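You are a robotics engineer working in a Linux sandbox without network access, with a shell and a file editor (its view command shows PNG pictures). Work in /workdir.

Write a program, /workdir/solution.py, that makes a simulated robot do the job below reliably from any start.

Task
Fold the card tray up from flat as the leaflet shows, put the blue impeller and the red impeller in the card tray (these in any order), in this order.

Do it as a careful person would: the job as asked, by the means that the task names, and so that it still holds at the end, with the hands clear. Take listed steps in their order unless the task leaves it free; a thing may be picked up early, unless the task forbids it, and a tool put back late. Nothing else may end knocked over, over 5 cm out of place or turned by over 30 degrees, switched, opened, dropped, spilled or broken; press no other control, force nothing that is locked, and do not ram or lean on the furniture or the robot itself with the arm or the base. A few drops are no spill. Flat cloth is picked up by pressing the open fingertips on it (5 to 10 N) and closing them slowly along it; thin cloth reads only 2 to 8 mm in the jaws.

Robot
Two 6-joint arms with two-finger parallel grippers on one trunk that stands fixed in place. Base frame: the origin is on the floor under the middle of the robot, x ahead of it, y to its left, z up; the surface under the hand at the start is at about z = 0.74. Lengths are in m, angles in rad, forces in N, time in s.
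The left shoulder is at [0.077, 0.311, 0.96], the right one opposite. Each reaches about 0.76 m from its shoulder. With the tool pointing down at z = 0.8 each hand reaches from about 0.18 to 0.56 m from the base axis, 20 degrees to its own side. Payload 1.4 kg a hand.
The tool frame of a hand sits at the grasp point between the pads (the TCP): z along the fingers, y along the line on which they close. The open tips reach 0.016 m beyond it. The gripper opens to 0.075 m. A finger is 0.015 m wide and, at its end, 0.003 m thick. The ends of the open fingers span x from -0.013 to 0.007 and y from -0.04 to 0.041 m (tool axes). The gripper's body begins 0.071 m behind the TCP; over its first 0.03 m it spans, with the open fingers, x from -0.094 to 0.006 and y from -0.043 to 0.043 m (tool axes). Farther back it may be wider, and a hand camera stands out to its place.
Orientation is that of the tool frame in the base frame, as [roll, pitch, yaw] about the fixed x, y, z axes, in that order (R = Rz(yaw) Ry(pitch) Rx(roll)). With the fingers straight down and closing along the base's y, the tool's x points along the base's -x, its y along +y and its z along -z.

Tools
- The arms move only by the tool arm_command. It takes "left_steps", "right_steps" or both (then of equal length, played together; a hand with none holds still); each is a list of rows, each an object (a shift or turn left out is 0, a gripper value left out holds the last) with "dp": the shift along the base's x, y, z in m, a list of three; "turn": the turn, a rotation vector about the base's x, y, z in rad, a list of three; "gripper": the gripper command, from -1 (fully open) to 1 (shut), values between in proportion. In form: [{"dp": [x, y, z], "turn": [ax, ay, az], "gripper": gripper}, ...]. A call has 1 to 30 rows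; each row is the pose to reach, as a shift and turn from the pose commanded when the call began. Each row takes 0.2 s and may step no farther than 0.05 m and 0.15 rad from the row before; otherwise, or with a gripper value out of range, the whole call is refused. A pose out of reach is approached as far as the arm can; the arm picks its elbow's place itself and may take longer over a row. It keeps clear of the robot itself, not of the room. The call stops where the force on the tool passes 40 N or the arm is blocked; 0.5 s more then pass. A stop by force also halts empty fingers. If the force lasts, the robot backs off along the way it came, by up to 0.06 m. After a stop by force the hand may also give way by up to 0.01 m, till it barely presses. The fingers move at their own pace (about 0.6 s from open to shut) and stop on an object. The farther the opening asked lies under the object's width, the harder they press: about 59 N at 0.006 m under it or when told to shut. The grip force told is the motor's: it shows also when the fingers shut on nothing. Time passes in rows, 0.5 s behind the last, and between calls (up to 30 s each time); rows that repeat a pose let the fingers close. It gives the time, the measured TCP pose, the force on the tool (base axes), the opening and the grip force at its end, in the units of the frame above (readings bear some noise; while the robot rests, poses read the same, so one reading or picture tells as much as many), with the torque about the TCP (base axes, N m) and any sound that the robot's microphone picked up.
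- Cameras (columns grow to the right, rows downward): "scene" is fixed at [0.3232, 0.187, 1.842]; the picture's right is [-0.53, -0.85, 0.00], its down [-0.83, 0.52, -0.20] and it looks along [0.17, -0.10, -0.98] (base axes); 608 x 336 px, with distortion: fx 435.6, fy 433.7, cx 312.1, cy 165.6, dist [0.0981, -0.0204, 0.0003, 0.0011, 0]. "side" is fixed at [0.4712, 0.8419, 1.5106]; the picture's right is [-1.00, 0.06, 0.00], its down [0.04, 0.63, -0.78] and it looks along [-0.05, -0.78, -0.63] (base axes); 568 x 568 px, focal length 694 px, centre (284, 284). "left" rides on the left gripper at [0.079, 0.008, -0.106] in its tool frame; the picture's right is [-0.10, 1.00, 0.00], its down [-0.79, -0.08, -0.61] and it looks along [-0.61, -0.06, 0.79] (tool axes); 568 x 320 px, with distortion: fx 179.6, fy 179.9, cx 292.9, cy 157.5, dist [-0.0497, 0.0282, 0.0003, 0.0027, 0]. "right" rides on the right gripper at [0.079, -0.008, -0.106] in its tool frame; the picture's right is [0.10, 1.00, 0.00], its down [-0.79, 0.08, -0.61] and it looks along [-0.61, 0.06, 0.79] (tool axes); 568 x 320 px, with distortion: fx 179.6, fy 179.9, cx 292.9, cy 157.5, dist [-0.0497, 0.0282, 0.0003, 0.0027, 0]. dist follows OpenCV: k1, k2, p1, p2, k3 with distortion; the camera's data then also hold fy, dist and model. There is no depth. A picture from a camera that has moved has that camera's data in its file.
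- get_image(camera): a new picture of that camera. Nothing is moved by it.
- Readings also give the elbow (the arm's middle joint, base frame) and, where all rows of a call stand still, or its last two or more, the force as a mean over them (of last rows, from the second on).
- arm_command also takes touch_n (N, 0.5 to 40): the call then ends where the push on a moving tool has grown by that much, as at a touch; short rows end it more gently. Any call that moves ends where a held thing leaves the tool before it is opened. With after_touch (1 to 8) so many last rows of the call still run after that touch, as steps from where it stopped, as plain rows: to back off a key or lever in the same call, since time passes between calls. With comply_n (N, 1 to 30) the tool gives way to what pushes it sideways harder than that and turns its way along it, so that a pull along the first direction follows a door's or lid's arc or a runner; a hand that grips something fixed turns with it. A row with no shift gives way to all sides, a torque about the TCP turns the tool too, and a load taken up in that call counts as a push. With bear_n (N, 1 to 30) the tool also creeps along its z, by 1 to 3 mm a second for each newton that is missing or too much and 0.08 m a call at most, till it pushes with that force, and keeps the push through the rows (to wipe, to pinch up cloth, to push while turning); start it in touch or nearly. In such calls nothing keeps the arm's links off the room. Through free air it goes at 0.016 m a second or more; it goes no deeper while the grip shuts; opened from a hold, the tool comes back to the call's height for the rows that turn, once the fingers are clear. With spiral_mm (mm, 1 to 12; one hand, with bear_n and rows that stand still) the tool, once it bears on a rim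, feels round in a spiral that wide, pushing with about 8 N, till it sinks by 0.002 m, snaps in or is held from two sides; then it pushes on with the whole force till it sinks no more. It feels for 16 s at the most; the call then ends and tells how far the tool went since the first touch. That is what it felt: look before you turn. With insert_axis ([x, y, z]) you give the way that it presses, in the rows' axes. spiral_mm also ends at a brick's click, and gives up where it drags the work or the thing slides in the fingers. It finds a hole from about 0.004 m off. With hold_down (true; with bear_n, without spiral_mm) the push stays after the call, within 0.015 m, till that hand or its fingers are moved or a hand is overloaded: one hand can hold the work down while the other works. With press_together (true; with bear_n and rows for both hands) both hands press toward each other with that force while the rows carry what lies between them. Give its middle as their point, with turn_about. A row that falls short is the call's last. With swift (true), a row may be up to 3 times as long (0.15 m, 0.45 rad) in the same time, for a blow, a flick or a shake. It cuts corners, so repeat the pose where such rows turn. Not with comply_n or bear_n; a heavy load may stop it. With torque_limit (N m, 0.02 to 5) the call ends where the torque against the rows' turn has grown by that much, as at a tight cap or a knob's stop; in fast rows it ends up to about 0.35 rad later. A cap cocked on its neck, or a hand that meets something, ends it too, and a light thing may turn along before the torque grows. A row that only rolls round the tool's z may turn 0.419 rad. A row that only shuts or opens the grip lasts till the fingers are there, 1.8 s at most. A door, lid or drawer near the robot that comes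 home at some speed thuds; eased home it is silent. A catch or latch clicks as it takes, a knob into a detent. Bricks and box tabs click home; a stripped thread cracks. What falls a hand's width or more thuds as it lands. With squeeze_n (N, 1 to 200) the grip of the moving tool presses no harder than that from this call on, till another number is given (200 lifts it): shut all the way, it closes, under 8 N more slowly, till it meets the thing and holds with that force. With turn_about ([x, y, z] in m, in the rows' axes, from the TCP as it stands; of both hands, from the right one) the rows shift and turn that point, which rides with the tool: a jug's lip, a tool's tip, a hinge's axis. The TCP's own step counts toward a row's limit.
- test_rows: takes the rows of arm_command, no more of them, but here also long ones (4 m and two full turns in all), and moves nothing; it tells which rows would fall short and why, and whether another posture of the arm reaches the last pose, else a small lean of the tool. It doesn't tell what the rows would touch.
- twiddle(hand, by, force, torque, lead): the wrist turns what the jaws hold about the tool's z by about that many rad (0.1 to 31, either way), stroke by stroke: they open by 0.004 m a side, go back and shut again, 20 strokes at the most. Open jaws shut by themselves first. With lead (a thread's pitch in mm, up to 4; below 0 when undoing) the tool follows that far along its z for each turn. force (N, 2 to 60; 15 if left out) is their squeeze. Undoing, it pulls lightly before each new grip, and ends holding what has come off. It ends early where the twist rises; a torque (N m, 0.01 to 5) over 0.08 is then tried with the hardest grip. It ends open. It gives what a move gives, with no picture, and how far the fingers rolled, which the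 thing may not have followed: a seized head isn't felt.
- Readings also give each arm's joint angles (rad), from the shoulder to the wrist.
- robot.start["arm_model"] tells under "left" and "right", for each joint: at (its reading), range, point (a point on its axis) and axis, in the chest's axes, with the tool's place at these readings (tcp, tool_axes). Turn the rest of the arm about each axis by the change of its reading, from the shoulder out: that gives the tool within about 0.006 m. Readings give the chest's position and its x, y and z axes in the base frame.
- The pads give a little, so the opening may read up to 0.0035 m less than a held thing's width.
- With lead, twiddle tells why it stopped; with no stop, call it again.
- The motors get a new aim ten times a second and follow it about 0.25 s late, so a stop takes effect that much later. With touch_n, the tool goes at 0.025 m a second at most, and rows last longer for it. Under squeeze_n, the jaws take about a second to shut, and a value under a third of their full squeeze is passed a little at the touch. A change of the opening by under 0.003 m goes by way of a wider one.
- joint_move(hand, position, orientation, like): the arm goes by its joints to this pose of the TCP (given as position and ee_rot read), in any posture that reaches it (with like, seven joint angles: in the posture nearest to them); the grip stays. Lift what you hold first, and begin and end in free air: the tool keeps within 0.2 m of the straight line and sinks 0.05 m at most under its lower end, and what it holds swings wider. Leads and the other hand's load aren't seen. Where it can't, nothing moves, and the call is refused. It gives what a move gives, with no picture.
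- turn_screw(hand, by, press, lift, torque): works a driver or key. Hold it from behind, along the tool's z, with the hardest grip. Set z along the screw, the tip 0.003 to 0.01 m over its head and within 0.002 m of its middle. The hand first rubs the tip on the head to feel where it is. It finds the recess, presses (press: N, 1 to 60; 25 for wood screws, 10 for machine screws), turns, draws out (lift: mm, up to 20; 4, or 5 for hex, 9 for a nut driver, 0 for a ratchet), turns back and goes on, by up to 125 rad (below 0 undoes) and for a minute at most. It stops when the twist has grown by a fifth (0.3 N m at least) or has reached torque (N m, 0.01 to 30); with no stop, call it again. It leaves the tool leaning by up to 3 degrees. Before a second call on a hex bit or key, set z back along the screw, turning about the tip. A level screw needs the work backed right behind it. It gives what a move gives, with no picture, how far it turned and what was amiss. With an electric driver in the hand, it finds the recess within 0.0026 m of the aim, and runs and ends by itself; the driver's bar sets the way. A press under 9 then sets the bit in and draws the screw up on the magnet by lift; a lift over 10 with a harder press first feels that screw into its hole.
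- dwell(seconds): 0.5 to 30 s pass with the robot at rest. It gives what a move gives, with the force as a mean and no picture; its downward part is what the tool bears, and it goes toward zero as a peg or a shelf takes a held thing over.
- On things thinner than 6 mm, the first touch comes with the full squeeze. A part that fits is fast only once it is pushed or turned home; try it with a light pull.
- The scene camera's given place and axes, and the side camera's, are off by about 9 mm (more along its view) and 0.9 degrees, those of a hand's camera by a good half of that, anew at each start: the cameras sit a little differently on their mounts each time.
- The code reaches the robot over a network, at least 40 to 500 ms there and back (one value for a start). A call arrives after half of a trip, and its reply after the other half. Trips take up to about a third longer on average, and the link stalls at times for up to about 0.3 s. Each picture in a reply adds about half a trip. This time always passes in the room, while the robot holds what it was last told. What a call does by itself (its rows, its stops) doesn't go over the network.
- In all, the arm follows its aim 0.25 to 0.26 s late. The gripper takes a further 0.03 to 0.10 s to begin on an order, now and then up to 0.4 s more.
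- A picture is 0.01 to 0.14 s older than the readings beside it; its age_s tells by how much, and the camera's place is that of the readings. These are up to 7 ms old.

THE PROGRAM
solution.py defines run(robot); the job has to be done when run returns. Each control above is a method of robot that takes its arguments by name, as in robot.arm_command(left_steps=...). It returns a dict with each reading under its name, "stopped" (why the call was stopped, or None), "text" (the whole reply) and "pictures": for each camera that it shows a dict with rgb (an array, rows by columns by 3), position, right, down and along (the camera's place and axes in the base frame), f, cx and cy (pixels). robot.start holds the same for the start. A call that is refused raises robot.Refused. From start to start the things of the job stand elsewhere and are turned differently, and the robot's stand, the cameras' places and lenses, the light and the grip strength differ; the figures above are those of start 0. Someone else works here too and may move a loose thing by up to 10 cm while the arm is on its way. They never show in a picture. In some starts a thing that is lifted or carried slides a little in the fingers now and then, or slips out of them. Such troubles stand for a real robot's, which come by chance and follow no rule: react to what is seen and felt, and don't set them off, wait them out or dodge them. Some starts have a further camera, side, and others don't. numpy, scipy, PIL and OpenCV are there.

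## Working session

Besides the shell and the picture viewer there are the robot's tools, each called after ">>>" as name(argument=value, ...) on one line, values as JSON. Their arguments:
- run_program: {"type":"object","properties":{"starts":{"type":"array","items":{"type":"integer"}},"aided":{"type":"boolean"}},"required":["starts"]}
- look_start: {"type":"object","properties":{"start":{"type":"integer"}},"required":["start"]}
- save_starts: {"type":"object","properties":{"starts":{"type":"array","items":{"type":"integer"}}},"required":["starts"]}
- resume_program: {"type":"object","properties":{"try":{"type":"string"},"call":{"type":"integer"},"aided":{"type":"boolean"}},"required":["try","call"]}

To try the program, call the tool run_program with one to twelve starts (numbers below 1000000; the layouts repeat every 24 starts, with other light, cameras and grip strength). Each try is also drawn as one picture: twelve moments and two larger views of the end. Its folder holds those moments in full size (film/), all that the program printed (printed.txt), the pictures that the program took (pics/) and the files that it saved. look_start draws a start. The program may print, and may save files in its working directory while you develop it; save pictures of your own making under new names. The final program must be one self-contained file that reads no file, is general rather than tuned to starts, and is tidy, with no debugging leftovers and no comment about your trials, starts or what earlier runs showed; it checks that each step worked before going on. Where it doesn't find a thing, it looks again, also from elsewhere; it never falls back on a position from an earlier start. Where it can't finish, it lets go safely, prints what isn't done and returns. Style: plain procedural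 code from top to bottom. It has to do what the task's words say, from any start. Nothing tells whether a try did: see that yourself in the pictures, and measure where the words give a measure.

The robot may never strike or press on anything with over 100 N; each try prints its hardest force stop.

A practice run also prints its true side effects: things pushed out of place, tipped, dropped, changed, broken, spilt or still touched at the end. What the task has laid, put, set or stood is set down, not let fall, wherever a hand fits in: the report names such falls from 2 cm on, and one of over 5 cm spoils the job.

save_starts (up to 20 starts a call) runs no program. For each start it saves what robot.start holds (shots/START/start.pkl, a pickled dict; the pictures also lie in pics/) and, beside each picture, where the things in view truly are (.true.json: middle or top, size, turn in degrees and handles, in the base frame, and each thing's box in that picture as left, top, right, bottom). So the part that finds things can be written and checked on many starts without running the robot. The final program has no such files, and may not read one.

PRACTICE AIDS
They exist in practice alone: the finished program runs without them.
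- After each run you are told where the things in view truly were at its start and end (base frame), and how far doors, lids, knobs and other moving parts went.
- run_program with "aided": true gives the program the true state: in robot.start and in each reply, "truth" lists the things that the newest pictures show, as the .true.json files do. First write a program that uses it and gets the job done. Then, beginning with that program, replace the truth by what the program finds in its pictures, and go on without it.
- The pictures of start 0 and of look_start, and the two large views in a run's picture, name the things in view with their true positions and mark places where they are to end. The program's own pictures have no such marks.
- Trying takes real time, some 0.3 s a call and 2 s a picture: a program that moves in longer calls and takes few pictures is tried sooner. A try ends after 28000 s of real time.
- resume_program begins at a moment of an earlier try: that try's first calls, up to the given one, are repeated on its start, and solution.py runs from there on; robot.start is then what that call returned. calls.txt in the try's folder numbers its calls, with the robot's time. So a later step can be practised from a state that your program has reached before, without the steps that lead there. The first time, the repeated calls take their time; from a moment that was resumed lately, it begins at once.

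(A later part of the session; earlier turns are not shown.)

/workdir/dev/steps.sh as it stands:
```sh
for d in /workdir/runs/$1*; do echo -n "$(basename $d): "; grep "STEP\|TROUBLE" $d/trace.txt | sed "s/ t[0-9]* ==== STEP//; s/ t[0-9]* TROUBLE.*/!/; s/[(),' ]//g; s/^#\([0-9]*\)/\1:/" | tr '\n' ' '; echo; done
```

>>> run_program(starts=[96,97,98,99,100,101,102,103,104,105,106,107], aided=true)

```text
start 96: the program ran to its end; ended at 617 s after 351 calls; force stops 0; side effects: none; picture: runs/065_start96/film.png
truly, at the start (base frame, m): card tray middle [0.408, 0.009, 0.741], turned -102.0 degrees; blue impeller middle [0.457, -0.286, 0.763], turned -54.0 degrees; card tray inside top [0.411, 0.009, 0.743], turned -102.0 degrees; red impeller middle [0.606, 0.317, 0.763], turned 163.0 degrees; card tray right front ear middle [0.296, -0.093, 0.741], turned to 0.0 degrees (shut 90.0, open 0.0); card tray right outer wall middle [0.382, -0.116, 0.741], turned to 0.0 degrees (shut 90.0, open 0.0); card tray right wall top middle [0.376, -0.147, 0.741], turned to 0.0 degrees (shut 90.0, open 0.0); card tray right inner wall middle [0.369, -0.178, 0.741], turned to 0.0 degrees (shut 90.0, open 0.0); card tray front wall middle [0.319, 0.027, 0.741], turned to 0.0 degrees (shut 90.0, open 0.0); card tray right back ear middle [0.471, -0.128, 0.741], turned to 0.0 degrees (shut 90.0, open 0.0); card tray back wall middle [0.496, -0.009, 0.741], turned to 0.0 degrees (shut 90.0, open 0.0); card tray left front ear middle [0.345, 0.147, 0.741], turned to 0.0 degrees (shut 90.0, open 0.0); card tray left outer wall middle [0.433, 0.134, 0.741], turned to 0.0 degrees (shut 90.0, open 0.0); card tray left wall top middle [0.439, 0.166, 0.741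], turned to 0.0 degrees (shut 90.0, open 0.0); card tray left back ear middle [0.519, 0.111, 0.741], turned to 0.0 degrees (shut 90.0, open 0.0); card tray left inner wall middle [0.446, 0.197, 0.741], turned to 0.0 degrees (shut 90.0, open 0.0)
truly, at the end (base frame, m): card tray middle [0.359, -0.012, 0.741], turned -87.0 degrees; blue impeller middle [0.356, -0.049, 0.766], turned -54.0 degrees; card tray inside top [0.363, -0.011, 0.743], turned -87.0 degrees; red impeller middle [0.353, 0.028, 0.766], turned 163.0 degrees; card tray right wall top middle [0.363, -0.107, 0.8], turned to 80.6 degrees (shut 90.0, open 0.0); card tray right front ear middle [0.328, -0.108, 0.77], turned to 89.5 degrees (shut 90.0, open 0.0); card tray right outer wall middle [0.364, -0.11, 0.771], turned to 89.6 degrees (shut 90.0, open 0.0); card tray right inner wall middle [0.363, -0.103, 0.772], turned to 98.5 degrees (shut 90.0, open 0.0)
truly, parts that move: card tray right front ear turns from 90 (shut) to 0 (open) degrees: 0 at the start, 0 to 156.6 on the way, 89.5 at the end; card tray right outer wall turns from 90 (shut) to 0 (open) degrees: 0 at the start, 0 to 90.5 on the way, 89.6 at the end; card tray right wall top turns from 90 (shut) to 0 (open) degrees: 0 at the start, 0 to 99.4 on the way, 80.6 at the end; card tray right inner wall turns from 90 (shut) to 0 (open) degrees: 0 at the start, 0 to 121.6 on the way, 98.5 at the end; card tray front wall turns from 90 (shut) to 0 (open) degrees: 0 at the start, 0 to 129.4 on the way, 87.5 at the end; card tray right back ear turns from 90 (shut) to 0 (open) degrees: 0 at the start, -28.9 to 158.8 on the way, 89.5 at the end; card tray back wall turns from 90 (shut) to 0 (open) degrees: 0 at the start, 0 to 149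 on the way, 86 at the end; card tray left front ear turns from 90 (shut) to 0 (open) degrees: 0 at the start, 0 to 156.6 on the way, 89.5 at the end
t 615 11 {('wall', 3): 7, ('prise', 1): 3, ('prise', 3): 2, 'blue': 3, 'red': 2}

start 97: the program ran to its end; ended at 638 s after 377 calls; force stops 0; side effects: none; picture: runs/065_start97/film.png
truly, at the start (base frame, m): card tray middle [0.511, 0.163, 0.741], turned -76.0 degrees; blue impeller middle [0.79, -0.288, 0.763], turned -27.0 degrees; card tray inside top [0.515, 0.164, 0.743], turned -76.0 degrees; red impeller middle [0.338, 0.317, 0.763], turned 174.0 degrees; card tray left front ear middle [0.395, 0.261, 0.741], turned to 0.0 degrees (shut 90.0, open 0.0); card tray right front ear middle [0.453, 0.023, 0.741], turned to 0.0 degrees (shut 90.0, open 0.0); card tray front wall middle [0.423, 0.142, 0.741], turned to 0.0 degrees (shut 90.0, open 0.0); card tray left outer wall middle [0.481, 0.287, 0.741], turned to 0.0 degrees (shut 90.0, open 0.0); card tray left wall top middle [0.473, 0.318, 0.741], turned to 0.0 degrees (shut 90.0, open 0.0); card tray left inner wall middle [0.466, 0.349, 0.741], turned to 0.0 degrees (shut 90.0, open 0.0); card tray right outer wall middle [0.541, 0.039, 0.741], turned to 0.0 degrees (shut 90.0, open 0.0); card tray right wall top middle [0.549, 0.008, 0.741], turned to 0.0 degrees (shut 90.0, open 0.0); card tray right inner wall middle [0.556, -0.023, 0.741], turned to 0.0 degrees (shut 90.0, open 0.0); card tray left back ear middle [0.569, 0.303, 0.741], turned to 0.0 degrees (shut 90.0, open 0.0); new disc middle [0.51, 0.44, 0.748], turned -82.0 degrees; card tray back wall middle [0.599, 0.185, 0.741], turned to 0.0 degrees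 (shut 90.0, open 0.0)
truly, at the end (base frame, m): card tray middle [0.378, 0.076, 0.741], turned -97.0 degrees; blue impeller middle [0.372, 0.036, 0.766], turned -28.0 degrees; card tray inside top [0.382, 0.076, 0.743], turned -97.0 degrees; red impeller middle [0.379, 0.114, 0.766], turned 174.0 degrees; new disc middle [0.51, 0.44, 0.748], turned -82.0 degrees; card tray left wall top middle [0.389, 0.171, 0.8], turned to 80.4 degrees (shut 90.0, open 0.0); card tray left front ear middle [0.354, 0.175, 0.77], turned to 89.5 degrees (shut 90.0, open 0.0); card tray left outer wall middle [0.39, 0.174, 0.771], turned to 89.6 degrees (shut 90.0, open 0.0); card tray left inner wall middle [0.389, 0.167, 0.772], turned to 98.8 degrees (shut 90.0, open 0.0); scrap tray middle [0.515, 0.61, 0.752], turned -90.0 degrees; card tray left back ear middle [0.425, 0.166, 0.771], turned to 89.5 degrees (shut 90.0, open 0.0); card tray front wall middle [0.316, 0.083, 0.771], turned to 88.0 degrees (shut 90.0, open 0.0)
truly, parts that move: card tray left front ear turns from 90 (shut) to 0 (open) degrees: 0 at the start, 0 to 160.5 on the way, 89.5 at the end; card tray right front ear turns from 90 (shut) to 0 (open) degrees: 0 at the start, 0 to 155.7 on the way, 89.5 at the end; card tray front wall turns from 90 (shut) to 0 (open) degrees: 0 at the start, 0 to 129.6 on the way, 88 at the end; card tray left outer wall turns from 90 (shut) to 0 (open) degrees: 0 at the start, 0 to 90.5 on the way, 89.6 at the end; card tray left wall top turns from 90 (shut) to 0 (open) degrees: 0 at the start, -0.1 to 99.5 on the way, 80.4 at the end; card tray left inner wall turns from 90 (shut) to 0 (open) degrees: 0 at the start, -0.1 to 121.3 on the way, 98.8 at the end; card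 tray right outer wall turns from 90 (shut) to 0 (open) degrees: 0 at the start, -1.2 to 90.5 on the way, 89.6 at the end; card tray right wall top turns from 90 (shut) to 0 (open) degrees: 0 at the start, 0 to 99.3 on the way, 80 at the end
t 636 11 {('wall', 3): 8, ('prise', 1): 3, ('prise', 3): 2, 'blue': 4, 'red': 2}

start 98: the program ran to its end; ended at 660 s after 384 calls; force stops 0; side effects: none; picture: runs/065_start98/film.png
truly, at the start (base frame, m): card tray middle [0.47, 0.018, 0.741], turned -141.0 degrees; blue impeller middle [0.4, -0.407, 0.763], turned 95.0 degrees; card tray inside top [0.473, 0.015, 0.743], turned -141.0 degrees; red impeller middle [0.617, 0.165, 0.766], turned -120.0 degrees; card tray right inner wall middle [0.32, -0.101, 0.741], turned to 0.0 degrees (shut 90.0, open 0.0); card tray right wall top middle [0.345, -0.082, 0.741], turned to 0.0 degrees (shut 90.0, open 0.0); card tray right outer wall middle [0.37, -0.061, 0.741], turned to 0.0 degrees (shut 90.0, open 0.0); card tray right back ear middle [0.43, -0.128, 0.742], turned to -0.0 degrees (shut 90.0, open 0.0); card tray right front ear middle [0.319, 0.012, 0.741], turned to 0.0 degrees (shut 90.0, open 0.0); card tray back wall middle [0.527, -0.053, 0.742], turned to -0.0 degrees (shut 90.0, open 0.0); card tray front wall middle [0.414, 0.089, 0.741], turned to 0.0 degrees (shut 90.0, open 0.0); card tray left front ear middle [0.51, 0.164, 0.741], turned to 0.0 degrees (shut 90.0, open 0.0); leaflet middle [0.698, -0.139, 0.873], turned -125.0 degrees
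truly, at the end (base frame, m): card tray middle [0.364, 0.006, 0.741], turned -96.0 degrees; blue impeller middle [0.356, -0.034, 0.766], turned 94.0 degrees; card tray inside top [0.368, 0.006, 0.743], turned -96.0 degrees; red impeller middle [0.366, 0.038, 0.766], turned -121.0 degrees; card tray left wall top middle [0.374, 0.101, 0.8], turned to 80.4 degrees (shut 90.0, open 0.0)
truly, parts that move: card tray right inner wall turns from 90 (shut) to 0 (open) degrees: 0 at the start, 0 to 121.1 on the way, 99.2 at the end; card tray right wall top turns from 90 (shut) to 0 (open) degrees: 0 at the start, 0 to 99.3 on the way, 80 at the end; card tray right outer wall turns from 90 (shut) to 0 (open) degrees: 0 at the start, -0.5 to 90.5 on the way, 89.6 at the end; card tray right back ear turns from 90 (shut) to 0 (open) degrees: -0 at the start, -25.4 to 157.6 on the way, 89.5 at the end; card tray right front ear turns from 90 (shut) to 0 (open) degrees: 0 at the start, 0 to 156.2 on the way, 89.5 at the end; card tray back wall turns from 90 (shut) to 0 (open) degrees: -0 at the start, -0 to 147.4 on the way, 85.8 at the end; card tray front wall turns from 90 (shut) to 0 (open) degrees: 0 at the start, 0 to 129.2 on the way, 87.9 at the end; card tray left front ear turns from 90 (shut) to 0 (open) degrees: 0 at the start, 0 to 154.5 on the way, 89.5 at the end
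t 659 11 {('wall', 3): 4, ('prise', 3): 3, ('wall', 1): 8, ('prise', 1): 7, 'blue': 3, 'red': 2}

start 99: the program ran to its end; ended at 635 s after 350 calls; force stops 0; side effects: none; picture: runs/065_start99/film.png
truly, at the start (base frame, m): card tray middle [0.434, -0.007, 0.741], turned 45.0 degrees; blue impeller middle [0.337, -0.393, 0.763], turned -112.0 degrees; card tray inside top [0.431, -0.004, 0.743], turned 45.0 degrees; red impeller middle [0.66, 0.321, 0.763], turned 128.0 degrees; leaflet middle [0.646, -0.318, 0.873], turned -135.0 degrees; card tray left front ear middle [0.411, -0.157, 0.741], turned to 0.0 degrees (shut 90.0, open 0.0); card tray left inner wall middle [0.299, -0.143, 0.741], turned to 0.0 degrees (shut 90.0, open 0.0); card tray right back ear middle [0.456, 0.143, 0.741], turned to 0.0 degrees (shut 90.0, open 0.0)
truly, at the end (base frame, m): card tray middle [0.382, -0.003, 0.741], turned 83.0 degrees; blue impeller middle [0.374, -0.043, 0.766], turned -111.0 degrees; card tray inside top [0.378, -0.003, 0.743], turned 83.0 degrees; red impeller middle [0.385, 0.033, 0.766], turned 128.0 degrees; card tray right wall top middle [0.394, 0.091, 0.8], turned to 80.8 degrees (shut 90.0, open 0.0); card tray right back ear middle [0.359, 0.095, 0.77], turned to 89.5 degrees (shut 90.0, open 0.0)
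truly, parts that move: card tray left front ear turns from 90 (shut) to 0 (open) degrees: 0 at the start, -28.4 to 157.1 on the way, 89.5 at the end; card tray left inner wall turns from 90 (shut) to 0 (open) degrees: 0 at the start, 0 to 121 on the way, 98.5 at the end; card tray right back ear turns from 90 (shut) to 0 (open) degrees: 0 at the start, 0 to 155.9 on the way, 89.5 at the end; card tray left wall top turns from 90 (shut) to 0 (open) degrees: 0 at the start, 0 to 99.1 on the way, 80.7 at the end; card tray back wall turns from 90 (shut) to 0 (open) degrees: 0 at the start, 0 to 129.1 on the way, 88.7 at the end; card tray left back ear turns from 90 (shut) to 0 (open) degrees: 0 at the start, 0 to 155 on the way, 89.5 at the end; card tray right outer wall turns from 90 (shut) to 0 (open) degrees: 0 at the start, 0 to 90.5 on the way, 89.6 at the end; card tray left outer wall turns from 90 (shut) to 0 (open) degrees: 0 at the start, 0 to 90.5 on the way, 89.6 at the end
t 633 11 {('wall', 3): 3, ('prise', 3): 2, ('wall', 1): 7, ('prise', 1): 6, 'blue': 3, 'red': 2}

start 100: the program ran to its end; ended at 638 s after 330 calls; force stops 0; side effects: none; picture: runs/065_start100/film.png
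truly, at the start (base frame, m): card tray middle [0.446, -0.001, 0.741], turned -103.0 degrees; blue impeller middle [0.395, -0.302, 0.763], turned -53.0 degrees; card tray inside top [0.45, -0.001, 0.743], turned -103.0 degrees; red impeller middle [0.335, 0.263, 0.763], turned 154.0 degrees; card tray right front ear middle [0.331, -0.099, 0.741], turned to 0.0 degrees (shut 90.0, open 0.0); card tray right wall top middle [0.409, -0.156, 0.741], turned to 0.0 degrees (shut 90.0, open 0.0); card tray right inner wall middle [0.402, -0.187, 0.741], turned to 0.0 degrees (shut 90.0, open 0.0); card tray right outer wall middle [0.417, -0.125, 0.741], turned to 0.0 degrees (shut 90.0, open 0.0); card tray front wall middle [0.357, 0.02, 0.741], turned to 0.0 degrees (shut 90.0, open 0.0); card tray right back ear middle [0.505, -0.14, 0.741], turned to 0.0 degrees (shut 90.0, open 0.0); new disc middle [0.46, 0.39, 0.748], turned -82.0 degrees; scrap tray middle [0.465, 0.56, 0.752], turned -90.0 degrees; card tray back wall middle [0.534, -0.021, 0.741], turned to 0.0 degrees (shut 90.0, open 0.0); card tray left front ear middle [0.387, 0.139, 0.741], turned to 0.0 degrees (shut 90.0, open 0.0); card tray left outer wall middle [0.475, 0.124, 0.741], turned to 0.0 degrees (shut 90.0, open 0.0); card tray left wall top middle [0.482, 0.155, 0.741], turned to 0.0 degrees (shut 90.0, open 0.0)
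truly, at the end (base frame, m): card tray middle [0.398, -0.02, 0.741], turned -82.0 degrees; blue impeller middle [0.401, -0.059, 0.766], turned -53.0 degrees; card tray inside top [0.402, -0.019, 0.743], turned -82.0 degrees; red impeller middle [0.391, 0.019, 0.766], turned 154.0 degrees; new disc middle [0.46, 0.39, 0.748], turned -82.0 degrees; scrap tray middle [0.465, 0.56, 0.752], turned -90.0 degrees; card tray right front ear middle [0.377, -0.119, 0.77], turned to 89.5 degrees (shut 90.0, open 0.0); card tray right wall top middle [0.412, -0.114, 0.8], turned to 80.2 degrees (shut 90.0, open 0.0)
truly, parts that move: card tray right front ear turns from 90 (shut) to 0 (open) degrees: 0 at the start, 0 to 156.2 on the way, 89.5 at the end; card tray right wall top turns from 90 (shut) to 0 (open) degrees: 0 at the start, 0 to 99.3 on the way, 80.2 at the end; card tray right inner wall turns from 90 (shut) to 0 (open) degrees: 0 at the start, 0 to 120.5 on the way, 99.8 at the end; card tray right outer wall turns from 90 (shut) to 0 (open) degrees: 0 at the start, -1.9 to 90.4 on the way, 89.6 at the end; card tray front wall turns from 90 (shut) to 0 (open) degrees: 0 at the start, 0 to 129.2 on the way, 87.5 at the end; card tray right back ear turns from 90 (shut) to 0 (open) degrees: 0 at the start, -31.9 to 156 on the way, 89.5 at the end; card tray back wall turns from 90 (shut) to 0 (open) degrees: 0 at the start, 0 to 149.7 on the way, 85.9 at the end; card tray left front ear turns from 90 (shut) to 0 (open) degrees: 0 at the start, 0 to 157.1 on the way, 89.5 at the end
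t 637 11 {('wall', 3): 8, ('prise', 1): 4, ('prise', 3): 2, 'blue': 3, 'red': 2}

start 101: the program ran to its end; ended at 576 s after 352 calls; force stops 0; side effects: none; picture: runs/065_start101/film.png
truly, at the start (base frame, m): card tray middle [0.419, -0.032, 0.741], turned 30.0 degrees; blue impeller middle [0.515, -0.348, 0.763], turned -65.0 degrees; card tray inside top [0.417, -0.029, 0.743], turned 30.0 degrees; red impeller middle [0.659, 0.3, 0.763], turned -107.0 degrees; card tray left front ear middle [0.357, -0.17, 0.741], turned to 0.0 degrees (shut 90.0, open 0.0); card tray left inner wall middle [0.253, -0.127, 0.741], turned to 0.0 degrees (shut 90.0, open 0.0); card tray left wall top middle [0.28, -0.111, 0.741], turned to 0.0 degrees (shut 90.0, open 0.0)
truly, at the end (base frame, m): card tray middle [0.376, -0.031, 0.741], turned 90.0 degrees; blue impeller middle [0.376, -0.069, 0.766], turned -65.0 degrees; card tray inside top [0.372, -0.031, 0.743], turned 90.0 degrees; red impeller middle [0.371, 0.006, 0.766], turned -107.0 degrees; card tray left wall top middle [0.376, -0.126, 0.8], turned to 81.1 degrees (shut 90.0, open 0.0); card tray left back ear middle [0.341, -0.126, 0.77], turned to 89.5 degrees (shut 90.0, open 0.0); card tray left outer wall middle [0.376, -0.13, 0.771], turned to 89.6 degrees (shut 90.0, open 0.0); card tray left inner wall middle [0.376, -0.123, 0.772], turned to 99.2 degrees (shut 90.0, open 0.0)
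truly, parts that move: card tray left front ear turns from 90 (shut) to 0 (open) degrees: 0 at the start, -24.2 to 157.1 on the way, 89.5 at the end; card tray left inner wall turns from 90 (shut) to 0 (open) degrees: 0 at the start, 0 to 121.2 on the way, 99.2 at the end; card tray left wall top turns from 90 (shut) to 0 (open) degrees: 0 at the start, 0 to 99.3 on the way, 81.1 at the end; card tray back wall turns from 90 (shut) to 0 (open) degrees: 0 at the start, 0 to 129.1 on the way, 88.5 at the end; card tray left back ear turns from 90 (shut) to 0 (open) degrees: 0 at the start, 0 to 157.2 on the way, 89.5 at the end; card tray left outer wall turns from 90 (shut) to 0 (open) degrees: 0 at the start, 0 to 90.5 on the way, 89.6 at the end; card tray front wall turns from 90 (shut) to 0 (open) degrees: 0 at the start, 0 to 147 on the way, 85.8 at the end; card tray right back ear turns from 90 (shut) to 0 (open) degrees: 0 at the start, 0 to 155.7 on the way, 89.5 at the end
t 575 11 {('wall', 3): 3, ('prise', 3): 2, ('wall', 1): 7, ('prise', 1): 6, 'blue': 3, 'red': 2}

start 102: the program ran to its end; ended at 619 s after 362 calls; force stops 0; side effects: none; picture: runs/065_start102/film.png
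truly, at the start (base frame, m): card tray middle [0.503, 0.127, 0.741], turned -57.0 degrees; blue impeller middle [0.586, -0.26, 0.763], turned -51.0 degrees; card tray inside top [0.506, 0.129, 0.743], turned -57.0 degrees; red impeller middle [0.377, 0.34, 0.763], turned -62.0 degrees; new disc middle [0.51, 0.54, 0.748], turned -82.0 degrees; scrap tray middle [0.515, 0.71, 0.752], turned -90.0 degrees; card tray left inner wall middle [0.4, 0.288, 0.741], turned to 0.0 degrees (shut 90.0, open 0.0); card tray left wall top middle [0.417, 0.261, 0.741], turned to 0.0 degrees (shut 90.0, open 0.0); card tray left outer wall middle [0.434, 0.234, 0.741], turned to 0.0 degrees (shut 90.0, open 0.0); card tray left back ear middle [0.512, 0.278, 0.741], turned to 0.0 degrees (shut 90.0, open 0.0); card tray left front ear middle [0.362, 0.182, 0.741], turned to 0.0 degrees (shut 90.0, open 0.0)
truly, at the end (base frame, m): card tray middle [0.372, -0.006, 0.741], turned -90.0 degrees; blue impeller middle [0.37, -0.043, 0.766], turned -51.0 degrees; card tray inside top [0.376, -0.006, 0.743], turned -90.0 degrees; red impeller middle [0.369, 0.032, 0.766], turned -69.0 degrees; new disc middle [0.51, 0.54, 0.748], turned -82.0 degrees; card tray right wall top middle [0.372, -0.101, 0.8], turned to 80.0 degrees (shut 90.0, open 0.0); card tray left wall top middle [0.371, 0.089, 0.8], turned to 80.8 degrees (shut 90.0, open 0.0)
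truly, parts that move: card tray left inner wall turns from 90 (shut) to 0 (open) degrees: 0 at the start, -0.1 to 120.9 on the way, 98.4 at the end; card tray left wall top turns from 90 (shut) to 0 (open) degrees: 0 at the start, 0 to 99.2 on the way, 80.8 at the end; card tray left outer wall turns from 90 (shut) to 0 (open) degrees: 0 at the start, 0 to 90.5 on the way, 89.6 at the end; card tray left back ear turns from 90 (shut) to 0 (open) degrees: 0 at the start, -28.5 to 157.9 on the way, 89.5 at the end; card tray left front ear turns from 90 (shut) to 0 (open) degrees: 0 at the start, 0 to 156.2 on the way, 89.5 at the end; card tray front wall turns from 90 (shut) to 0 (open) degrees: 0 at the start, 0 to 128.7 on the way, 89.4 at the end; card tray back wall turns from 90 (shut) to 0 (open) degrees: 0 at the start, 0 to 148.9 on the way, 86 at the end; card tray right outer wall turns from 90 (shut) to 0 (open) degrees: 0 at the start, -0.9 to 90.5 on the way, 89.6 at the end
put_in: the left hand does not hold the red impeller
t 618 11 {('wall', 3): 8, ('prise', 1): 4, ('prise', 3): 2, 'blue': 3, 'red': 3}

start 103: the program ran to its end; ended at 612 s after 349 calls; force stops 0; side effects: none; picture: runs/065_start103/film.png
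truly, at the start (base frame, m): card tray middle [0.369, -0.153, 0.741], turned -134.0 degrees; blue impeller middle [0.44, -0.363, 0.763], turned 26.0 degrees; card tray inside top [0.371, -0.156, 0.743], turned -134.0 degrees; red impeller middle [0.73, 0.29, 0.763], turned -91.0 degrees; card tray front wall middle [0.304, -0.09, 0.741], turned to 0.0 degrees (shut 90.0, open 0.0); card tray left front ear middle [0.39, -0.003, 0.741], turned to 0.0 degrees (shut 90.0, open 0.0); card tray back wall middle [0.433, -0.217, 0.741], turned to 0.0 degrees (shut 90.0, open 0.0); card tray right outer wall middle [0.279, -0.244, 0.741], turned to 0.0 degrees (shut 90.0, open 0.0); card tray right back ear middle [0.347, -0.303, 0.741], turned to 0.0 degrees (shut 90.0, open 0.0); card tray right wall top middle [0.257, -0.267, 0.741], turned to 0.0 degrees (shut 90.0, open 0.0); card tray right inner wall middle [0.234, -0.29, 0.741], turned to 0.0 degrees (shut 90.0, open 0.0); card tray right front ear middle [0.219, -0.178, 0.741], turned to 0.0 degrees (shut 90.0, open 0.0); card tray left outer wall middle [0.458, -0.062, 0.741], turned to 0.0 degrees (shut 90.0, open 0.0); card tray left wall top middle [0.481, -0.039, 0.741], turned to 0.0 degrees (shut 90.0, open 0.0); card tray left back ear middle [0.518, -0.129, 0.741], turned to 0.0 degrees (shut 90.0, open 0.0); card tray left inner wall middle [0.503, -0.016, 0.741], turned to 0.0 degrees (shut 90.0, open 0.0)
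truly, at the end (base frame, m): card tray middle [0.363, -0.014, 0.741], turned -88.0 degrees; blue impeller middle [0.36, -0.053, 0.766], turned 26.0 degrees; card tray inside top [0.367, -0.014, 0.743], turned -88.0 degrees; red impeller middle [0.361, 0.025, 0.766], turned -91.0 degrees; card tray right wall top middle [0.367, -0.109, 0.8], turned to 80.6 degrees (shut 90.0, open 0.0); card tray right front ear middle [0.332, -0.11, 0.77], turned to 89.5 degrees (shut 90.0, open 0.0); card tray right outer wall middle [0.367, -0.112, 0.771], turned to 89.6 degrees (shut 90.0, open 0.0)
truly, parts that move: card tray front wall turns from 90 (shut) to 0 (open) degrees: 0 at the start, 0 to 128.9 on the way, 88.6 at the end; card tray left front ear turns from 90 (shut) to 0 (open) degrees: 0 at the start, 0 to 157 on the way, 89.5 at the end; card tray back wall turns from 90 (shut) to 0 (open) degrees: 0 at the start, 0 to 149.2 on the way, 85.8 at the end; card tray right outer wall turns from 90 (shut) to 0 (open) degrees: 0 at the start, -0.9 to 90.5 on the way, 89.6 at the end; card tray right back ear turns from 90 (shut) to 0 (open) degrees: 0 at the start, -30 to 155.5 on the way, 89.5 at the end; card tray right wall top turns from 90 (shut) to 0 (open) degrees: 0 at the start, 0 to 99.4 on the way, 80.6 at the end; card tray right inner wall turns from 90 (shut) to 0 (open) degrees: 0 at the start, 0 to 121.2 on the way, 98.6 at the end; card tray right front ear turns from 90 (shut) to 0 (open) degrees: 0 at the start, 0 to 157.3 on the way, 89.5 at the end
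t 610 11 {('wall', 3): 3, ('prise', 3): 2, ('wall', 1): 5, ('prise', 1): 4, 'blue': 3, 'red': 3}

start 104: the program ran to its end; ended at 569 s after 340 calls; force stops 0; side effects: none; picture: runs/065_start104/film.png
truly, at the start (base frame, m): card tray middle [0.421, -0.155, 0.741], turned 23.0 degrees; blue impeller middle [0.351, -0.408, 0.763], turned -153.0 degrees; card tray inside top [0.419, -0.151, 0.743], turned 23.0 degrees; red impeller middle [0.594, 0.25, 0.763], turned -162.0 degrees; card tray left wall top middle [0.274, -0.218, 0.741], turned to 0.0 degrees (shut 90.0, open 0.0); card tray left front ear middle [0.344, -0.285, 0.741], turned to 0.0 degrees (shut 90.0, open 0.0); card tray left outer wall middle [0.304, -0.205, 0.741], turned to 0.0 degrees (shut 90.0, open 0.0); card tray left inner wall middle [0.245, -0.23, 0.741], turned to 0.0 degrees (shut 90.0, open 0.0); card tray left back ear middle [0.273, -0.121, 0.741], turned to 0.0 degrees (shut 90.0, open 0.0); card tray front wall middle [0.457, -0.238, 0.741], turned to 0.0 degrees (shut 90.0, open 0.0); card tray back wall middle [0.385, -0.071, 0.741], turned to 0.0 degrees (shut 90.0, open 0.0); card tray right front ear middle [0.569, -0.189, 0.741], turned to 0.0 degrees (shut 90.0, open 0.0); card tray right outer wall middle [0.538, -0.104, 0.741], turned to 0.0 degrees (shut 90.0, open 0.0); card tray right back ear middle [0.498, -0.025, 0.741], turned to 0.0 degrees (shut 90.0, open 0.0); card tray right wall top middle [0.568, -0.092, 0.741], turned to 0.0 degrees (shut 90.0, open 0.0); card tray right inner wall middle [0.597, -0.079, 0.741], turned to 0.0 degrees (shut 90.0, open 0.0)
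truly, at the end (base frame, m): card tray middle [0.377, 0.004, 0.741], turned 93.0 degrees; blue impeller middle [0.377, -0.035, 0.766], turned -153.0 degrees; card tray inside top [0.373, 0.003, 0.743], turned 93.0 degrees; red impeller middle [0.373, 0.042, 0.766], turned -162.0 degrees; card tray right wall top middle [0.373, 0.099, 0.8], turned to 81.5 degrees (shut 90.0, open 0.0); card tray right back ear middle [0.338, 0.097, 0.77], turned to 89.5 degrees (shut 90.0, open 0.0)
truly, parts that move: card tray left wall top turns from 90 (shut) to 0 (open) degrees: 0 at the start, 0 to 99.3 on the way, 80.8 at the end; card tray left front ear turns from 90 (shut) to 0 (open) degrees: 0 at the start, -29.5 to 155.1 on the way, 89.5 at the end; card tray left outer wall turns from 90 (shut) to 0 (open) degrees: 0 at the start, 0 to 90.5 on the way, 89.6 at the end; card tray left inner wall turns from 90 (shut) to 0 (open) degrees: 0 at the start, 0 to 121 on the way, 98.4 at the end; card tray left back ear turns from 90 (shut) to 0 (open) degrees: 0 at the start, 0 to 154.9 on the way, 89.5 at the end; card tray front wall turns from 90 (shut) to 0 (open) degrees: 0 at the start, 0 to 149.1 on the way, 85.9 at the end; card tray back wall turns from 90 (shut) to 0 (open) degrees: 0 at the start, 0 to 128.8 on the way, 88.4 at the end; card tray right front ear turns from 90 (shut) to 0 (open) degrees: 0 at the start, -29.5 to 155 on the way, 89.5 at the end
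t 568 11 {('wall', 3): 3, ('prise', 3): 2, ('wall', 1): 6, ('prise', 1): 5, 'blue': 3, 'red': 2}

start 105: the program ran to its end; ended at 621 s after 352 calls; force stops 0; side effects: none; picture: runs/065_start105/film.png
truly, at the start (base frame, m): card tray middle [0.488, -0.079, 0.741], turned 38.0 degrees; blue impeller middle [0.358, -0.311, 0.763], turned -79.0 degrees; card tray inside top [0.486, -0.076, 0.743], turned 38.0 degrees; red impeller middle [0.478, 0.1, 0.763], turned 60.0 degrees; card tray left inner wall middle [0.337, -0.197, 0.741], turned to 0.0 degrees (shut 90.0, open 0.0); card tray left wall top middle [0.362, -0.178, 0.741], turned to 0.0 degrees (shut 90.0, open 0.0); card tray left outer wall middle [0.387, -0.158, 0.741], turned to 0.0 degrees (shut 90.0, open 0.0); card tray left front ear middle [0.446, -0.225, 0.741], turned to 0.0 degrees (shut 90.0, open 0.0); card tray left back ear middle [0.337, -0.084, 0.741], turned to 0.0 degrees (shut 90.0, open 0.0); card tray front wall middle [0.544, -0.151, 0.741], turned to 0.0 degrees (shut 90.0, open 0.0); card tray back wall middle [0.432, -0.008, 0.741], turned to 0.0 degrees (shut 90.0, open 0.0); leaflet middle [0.685, -0.269, 0.873], turned -145.0 degrees; card tray right outer wall middle [0.589, -0.001, 0.741], turned to 0.0 degrees (shut 90.0, open 0.0); card tray right front ear middle [0.639, -0.074, 0.741], turned to 0.0 degrees (shut 90.0, open 0.0)
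truly, at the end (base frame, m): card tray middle [0.432, -0.016, 0.741], turned 85.0 degrees; blue impeller middle [0.428, -0.055, 0.766], turned -79.0 degrees; card tray inside top [0.428, -0.016, 0.743], turned 85.0 degrees; red impeller middle [0.434, 0.02, 0.766], turned 60.0 degrees
truly, parts that move: card tray left inner wall turns from 90 (shut) to 0 (open) degrees: 0 at the start, 0 to 121.1 on the way, 100.1 at the end; card tray left wall top turns from 90 (shut) to 0 (open) degrees: 0 at the start, 0 to 99.1 on the way, 80.2 at the end; card tray left outer wall turns from 90 (shut) to 0 (open) degrees: 0 at the start, -0.3 to 90.5 on the way, 89.6 at the end; card tray left front ear turns from 90 (shut) to 0 (open) degrees: 0 at the start, -27.8 to 157.4 on the way, 89.5 at the end; card tray left back ear turns from 90 (shut) to 0 (open) degrees: 0 at the start, 0 to 157.9 on the way, 89.5 at the end; card tray front wall turns from 90 (shut) to 0 (open) degrees: 0 at the start, 0 to 148.3 on the way, 85.9 at the end; card tray back wall turns from 90 (shut) to 0 (open) degrees: 0 at the start, 0 to 128.1 on the way, 88.4 at the end; card tray right outer wall turns from 90 (shut) to 0 (open) degrees: 0 at the start, -0.1 to 90.4 on the way, 89.6 at the end
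t 619 11 {('wall', 3): 8, ('prise', 1): 3, ('prise', 3): 3, 'blue': 3, 'red': 2}

start 106: the program ran to its end; ended at 592 s after 325 calls; force stops 0; side effects: none; picture: runs/065_start106/film.png
truly, at the start (base frame, m): card tray middle [0.389, 0.047, 0.741], turned 87.0 degrees; blue impeller middle [0.616, -0.308, 0.763], turned 81.0 degrees; card tray inside top [0.385, 0.047, 0.743], turned 87.0 degrees; red impeller middle [0.279, 0.24, 0.763], turned -37.0 degrees; card tray right back ear middle [0.306, 0.174, 0.741], turned to 0.0 degrees (shut 90.0, open 0.0); card tray right outer wall middle [0.395, 0.175, 0.741], turned to 0.0 degrees (shut 90.0, open 0.0); card tray back wall middle [0.298, 0.052, 0.741], turned to 0.0 degrees (shut 90.0, open 0.0); card tray right wall top middle [0.397, 0.207, 0.741], turned to 0.0 degrees (shut 90.0, open 0.0); card tray right inner wall middle [0.398, 0.239, 0.741], turned to 0.0 degrees (shut 90.0, open 0.0); card tray right front ear middle [0.484, 0.165, 0.741], turned to 0.0 degrees (shut 90.0, open 0.0); card tray front wall middle [0.479, 0.043, 0.741], turned to 0.0 degrees (shut 90.0, open 0.0); card tray left back ear middle [0.294, -0.071, 0.741], turned to 0.0 degrees (shut 90.0, open 0.0); card tray left outer wall middle [0.383, -0.08, 0.741], turned to 0.0 degrees (shut 90.0, open 0.0); card tray left wall top middle [0.381, -0.112, 0.741], turned to 0.0 degrees (shut 90.0, open 0.0); new disc middle [0.41, 0.44, 0.748], turned -82.0 degrees; card tray left front ear middle [0.472, -0.079, 0.741], turned to 0.0 degrees (shut 90.0, open 0.0)
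truly, at the end (base frame, m): card tray middle [0.363, -0.016, 0.741], turned 101.0 degrees; blue impeller middle [0.368, -0.055, 0.766], turned 81.0 degrees; card tray inside top [0.359, -0.017, 0.743], turned 101.0 degrees; red impeller middle [0.355, 0.018, 0.766], turned -37.0 degrees; new disc middle [0.41, 0.44, 0.748], turned -82.0 degrees; scrap tray middle [0.415, 0.61, 0.752], turned -90.0 degrees; card tray left back ear middle [0.347, -0.117, 0.77], turned to 89.5 degrees (shut 90.0, open 0.0); card tray left wall top middle [0.382, -0.11, 0.8], turned to 80.4 degrees (shut 90.0, open 0.0); card tray left outer wall middle [0.382, -0.113, 0.771], turned to 89.6 degrees (shut 90.0, open 0.0); card tray left inner wall middle [0.381, -0.106, 0.772], turned to 98.8 degrees (shut 90.0, open 0.0)
truly, parts that move: card tray right back ear turns from 90 (shut) to 0 (open) degrees: 0 at the start, 0 to 156.6 on the way, 89.5 at the end; card tray right outer wall turns from 90 (shut) to 0 (open) degrees: 0 at the start, 0 to 90.5 on the way, 89.6 at the end; card tray back wall turns from 90 (shut) to 0 (open) degrees: 0 at the start, 0 to 129.9 on the way, 87.4 at the end; card tray right wall top turns from 90 (shut) to 0 (open) degrees: 0 at the start, 0 to 99.2 on the way, 80.4 at the end; card tray right inner wall turns from 90 (shut) to 0 (open) degrees: 0 at the start, 0 to 121.9 on the way, 98.8 at the end; card tray right front ear turns from 90 (shut) to 0 (open) degrees: 0 at the start, -30.2 to 156.3 on the way, 89.5 at the end; card tray front wall turns from 90 (shut) to 0 (open) degrees: 0 at the start, 0 to 149.3 on the way, 85.7 at the end; card tray left back ear turns from 90 (shut) to 0 (open) degrees: 0 at the start, 0 to 157.9 on the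 way, 89.5 at the end
fold_wall: the left hand does not hold the wall
t 592 11 {('wall', 3): 7, ('prise', 1): 2, ('prise', 3): 2, 'blue': 3, 'red': 2}

start 107: the program ran to its end; ended at 598 s after 351 calls; force stops 0; side effects: none; picture: runs/065_start107/film.png
truly, at the start (base frame, m): card tray middle [0.446, 0.008, 0.741], turned 23.0 degrees; blue impeller middle [0.381, -0.26, 0.763], turned -91.0 degrees; card tray inside top [0.444, 0.012, 0.743], turned 23.0 degrees; red impeller middle [0.599, 0.264, 0.763], turned 142.0 degrees; card tray left inner wall middle [0.269, -0.067, 0.741], turned to 0.0 degrees (shut 90.0, open 0.0); card tray left wall top middle [0.298, -0.054, 0.741], turned to 0.0 degrees (shut 90.0, open 0.0); card tray left outer wall middle [0.328, -0.042, 0.741], turned to 0.0 degrees (shut 90.0, open 0.0); card tray left front ear middle [0.368, -0.122, 0.741], turned to 0.0 degrees (shut 90.0, open 0.0); card tray left back ear middle [0.298, 0.043, 0.741], turned to 0.0 degrees (shut 90.0, open 0.0); card tray front wall middle [0.481, -0.076, 0.741], turned to 0.0 degrees (shut 90.0, open 0.0); card tray back wall middle [0.411, 0.091, 0.741], turned to 0.0 degrees (shut 90.0, open 0.0); card tray right front ear middle [0.593, -0.027, 0.741], turned to 0.0 degrees (shut 90.0, open 0.0); card tray right outer wall middle [0.563, 0.057, 0.741], turned to 0.0 degrees (shut 90.0, open 0.0); card tray right back ear middle [0.524, 0.138, 0.741], turned to 0.0 degrees (shut 90.0, open 0.0)
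truly, at the end (base frame, m): card tray middle [0.4, 0.032, 0.741], turned 100.0 degrees; blue impeller middle [0.405, -0.007, 0.766], turned -91.0 degrees; card tray inside top [0.396, 0.032, 0.743], turned 100.0 degrees; red impeller middle [0.388, 0.073, 0.766], turned 142.0 degrees; card tray right wall top middle [0.383, 0.126, 0.8], turned to 81.2 degrees (shut 90.0, open 0.0); card tray right back ear middle [0.349, 0.12, 0.77], turned to 89.5 degrees (shut 90.0, open 0.0); card tray right outer wall middle [0.382, 0.129, 0.771], turned to 89.6 degrees (shut 90.0, open 0.0); card tray right inner wall middle [0.384, 0.122, 0.772], turned to 98.0 degrees (shut 90.0, open 0.0)
truly, parts that move: card tray left inner wall turns from 90 (shut) to 0 (open) degrees: 0 at the start, -0.1 to 121 on the way, 97.5 at the end; card tray left wall top turns from 90 (shut) to 0 (open) degrees: 0 at the start, -0.1 to 99.2 on the way, 81.7 at the end; card tray left outer wall turns from 90 (shut) to 0 (open) degrees: 0 at the start, -2 to 90.5 on the way, 89.5 at the end; card tray left front ear turns from 90 (shut) to 0 (open) degrees: 0 at the start, -24.2 to 159 on the way, 89.5 at the end; card tray left back ear turns from 90 (shut) to 0 (open) degrees: 0 at the start, 0 to 156.2 on the way, 89.5 at the end; card tray front wall turns from 90 (shut) to 0 (open) degrees: 0 at the start, 0 to 147 on the way, 85.9 at the end; card tray back wall turns from 90 (shut) to 0 (open) degrees: 0 at the start, 0 to 129.2 on the way, 88.4 at the end; card tray right front ear turns from 90 (shut) to 0 (open) degrees: 0 at the start, -24.2 to 156.3 on the way, 89.5 at the end
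t 596 11 {('wall', 3): 3, ('prise', 3): 2, ('wall', 1): 7, ('prise', 1): 6, 'blue': 3, 'red': 2}
```

```bash
cd /workdir; bash dev/steps.sh 065 | cut -c1-360; grep -B7 -A12 TROUBLE runs/065_start102/trace.txt | cut -c1-150 | sed 's/ W [0-9?].*//'; grep -B12 -A8 TROUBLE runs/065_start106/trace.txt | cut -c1-150 | sed 's/ E0 [0-9?].*//'
```

```text
065_start100: 0:calibrated 55:wall3 66:wall3 74:wall3 82:wall3 90:wall3 107:wall3 120:wall3 128:wall3 143:wall1 161:ear23 181:ear21 202:ear03 223:ear01 244:end0 261:end2 291:blue 310:blue 312:red 327:red 329:blue 
065_start101: 0:calibrated 55:wall3 68:wall3 77:wall3 89:wall1 102:wall1 111:wall1 120:wall1 129:wall1 138:wall1 147:wall1 160:ear23 182:ear21 206:ear03 230:ear01 254:end0 273:end2 306:blue 327:blue 330:red 347:red 350:blue 
065_start102: 0:calibrated 50:wall3 61:wall3 74:wall3 83:wall3 92:wall3 104:wall3 117:wall3 126:wall3 143:wall1 161:ear23 182:ear21 206:ear03 230:ear01 254:end0 273:end2 303:blue 324:blue 327:red 337:! 340:red 357:red 360:blue 
065_start103: 0:calibrated 50:wall3 63:wall3 72:wall3 84:wall1 97:wall1 106:wall1 115:wall1 124:wall1 142:ear23 164:ear21 188:ear03 212:ear01 236:end0 259:end2 289:blue 310:blue 313:red 326:red 344:red 347:blue 
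065_start104: 0:calibrated 50:wall3 63:wall3 72:wall3 89:wall1 102:wall1 111:wall1 120:wall1 129:wall1 138:wall1 151:ear23 173:ear21 197:ear03 221:ear01 245:end0 264:end2 294:blue 315:blue 318:red 335:red 338:blue 
065_start105: 0:calibrated 50:wall3 61:wall3 75:wall3 84:wall3 95:wall3 108:wall3 117:wall3 126:wall3 138:wall1 156:ear23 178:ear21 202:ear03 226:ear01 250:end0 269:end2 306:blue 327:blue 330:red 347:red 350:blue 
065_start106: 0:calibrated 55:wall3 66:wall3 75:! 78:wall3 90:wall3 105:wall3 117:wall3 125:wall3 140:wall1 156:ear23 175:ear21 196:ear03 217:ear01 238:end0 255:end2 286:blue 305:blue 307:red 322:red 324:blue 
065_start107: 0:calibrated 56:wall3 69:wall3 78:wall3 91:wall1 104:wall1 113:wall1 122:wall1 131:wall1 140:wall1 149:wall1 162:ear23 184:ear21 208:ear03 232:ear01 256:end0 275:end2 305:blue 326:blue 329:red 346:red 349:blue 
065_start96: 0:calibrated 56:wall3 69:wall3 78:wall3 87:wall3 104:wall3 118:wall3 127:wall3 144:wall1 162:ear23 184:ear21 208:ear03 232:ear01 256:end0 275:end2 305:blue 326:blue 329:red 346:red 349:blue 
065_start97: 0:calibrated 44:wall3 57:wall3 66:wall3 75:wall3 86:wall3 102:wall3 116:wall3 126:wall3 143:wall1 161:ear23 183:ear21 207:ear03 231:ear01 255:end0 287:end2 317:blue 334:blue 352:blue 355:red 372:red 375:blue 
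065_start98: 0:calibrated 56:wall3 67:wall3 80:wall3 89:wall3 106:wall1 119:wall1 128:wall1 137:wall1 146:wall1 155:wall1 164:wall1 173:wall1 186:ear23 208:ear21 232:ear03 256:ear01 280:end0 308:end2 338:blue 359:blue 362:red 379:red 382:blue 
065_start99: 0:calibrated 56:wall3 69:wall3 78:wall3 90:wall1 103:wall1 112:wall1 121:wall1 130:wall1 139:wall1 148:wall1 161:ear23 183:ear21 207:ear03 231:ear01 255:end0 274:end2 304:blue 325:blue 328:red 345:red 348:blue 
#331 t577 close look red (array([ 1., -0., -1.]), 0.94)
#332 t578 l go to [444  58  88] err [-1  3 -4] F [0 0 3] gap 75.1/0 @372,-6,90.0
#333 t580 l go to [444  58  64] err [-1  2 -3] F [0 0 2] gap 75.1/0 @372,-6,90.0
#334 t580 close look red (array([-1., -1.,  1.]), 0.95)
#335 t582 l go to [444  60  39] err [-1  4 -3] F [0 0 2] gap 50.0/0 @372,-6,90.0
#336 t585 settled [-3. -0. -2.] gap 10.5
#337 t587 l go to [444  60 123] err [0 0 1] F [ 0  0 -1] gap 0.0/44 @372,-6,90.0
#337 t587 TROUBLE the left hand does not hold the red impeller ['put_in', 'pick', 'check_gap']
#338 t589 fly left @372,-6,90.0
#340 t589 LOOK q0.73 [ 0 -2  1] {} | true @372,-6,90.0
#340 t589 ==== STEP red
#342 t589 LOOK q0.72 [ 0 -2  1] {} | true @372,-6,90.0
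#343 t593 fly left @372,-6,90.0
#344 t593 close look red (array([ 1., -1., -2.]), 0.94)
#345 t594 l go to [443  59  88] err [ 0  2 -4] F [0 0 2] gap 74.8/0 @372,-6,90.0
#346 t596 l go to [443  59  64] err [-1  1 -3] F [0 0 2] gap 74.8/0 @372,-6,90.0
#347 t596 close look red (array([-0., -1.,  1.]), 0.94)
#348 t598 l go to [442  59  39] err [-1  3 -3] F [0 0 2] gap 50.0/0 @372,-6,90.0
#349 t601 settled [-2. -0. -2.] gap 10.5
#350 t603 l go to [442  59 123] err [-2  2 -2] F [0 0 1] gap 10.5/57 @372,-6,90.0
#66 t125 ==== STEP ('wall', 3)
#66 t125 best_pose Stance(hand='left', side=1, face=1, pitch=27, t=-45) [395.  33.  85.] 20
#66 t125 best_pose Stance(hand='right', side=1, face=-1, pitch=27, t=-45) [395.  33.  85.] 20
#66 t125 best_pose Stance(hand='left', side=1, face=1, pitch=27, t=-45) [365.  20.  76.] 17
#67 t131 fly right @387,47,87.0 W ?/?
#68 t135 fly left @387,47,87.4 W 19/0
#70 t135 LOOK q0.96 [ 0 -1  0] {} | true @387,47,87.4 W 19/0
#70 t135 impeller red (array([0.294, 0.231, 0.74 ]), np.float64(0.6927835051546392))
#71 t137 l move to [ 45 136  43] err [-3  0  4] F [-2 -2 -6] gap 42.8/0 @387,47,87.4 W 19/0
#72 t139 l move to [ 45 114  22] err [0 0 0] F [-1 -1 -2] gap 42.8/0 @390,47,86.8 W 19/0
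   ** ['stopped in row 8 (left hand): the held thing left the tool; the commanded pose is now the measured one']
#75 t144 l move to [45 87 53] err [ 12  17 -14] F [-1 -1 -3] gap 0.0/35 @408,51,86.8 W 17/0
#75 t144 TROUBLE the left hand does not hold the wall ['fold_wall', 'crease_wall', 'pinch', 'grip_wall', 'check_gap']
#77 t151 fly left @408,51,87.0 W ?/?
#78 t151 LOOK q1.00 [-1 -1 -1] {} | true @408,51,87.0 W ?/?
#78 t151 ==== STEP ('wall', 3)
#80 t156 fly right @408,51,86.8 W 17/0
#82 t156 LOOK q1.00 [0 0 0] {} | true @408,51,86.8 W 17/0
#83 t158 r move to [  0 127  32] err [-1  1 -2] F [0 0 0] gap 74.8/0 @408,51,86.8 W 17/0
#84 t160 r move to [ 0 82  2] err [-1  3  3] F [  2  -1 -20] gap 74.5/0 @408,51,86.8 W 17/0
#85 t162 r move to [ 0 85  2] err [-2  3  3] F [  1  -1 -19] gap 60.9/8 @401,51,86.8 W 17/0
```

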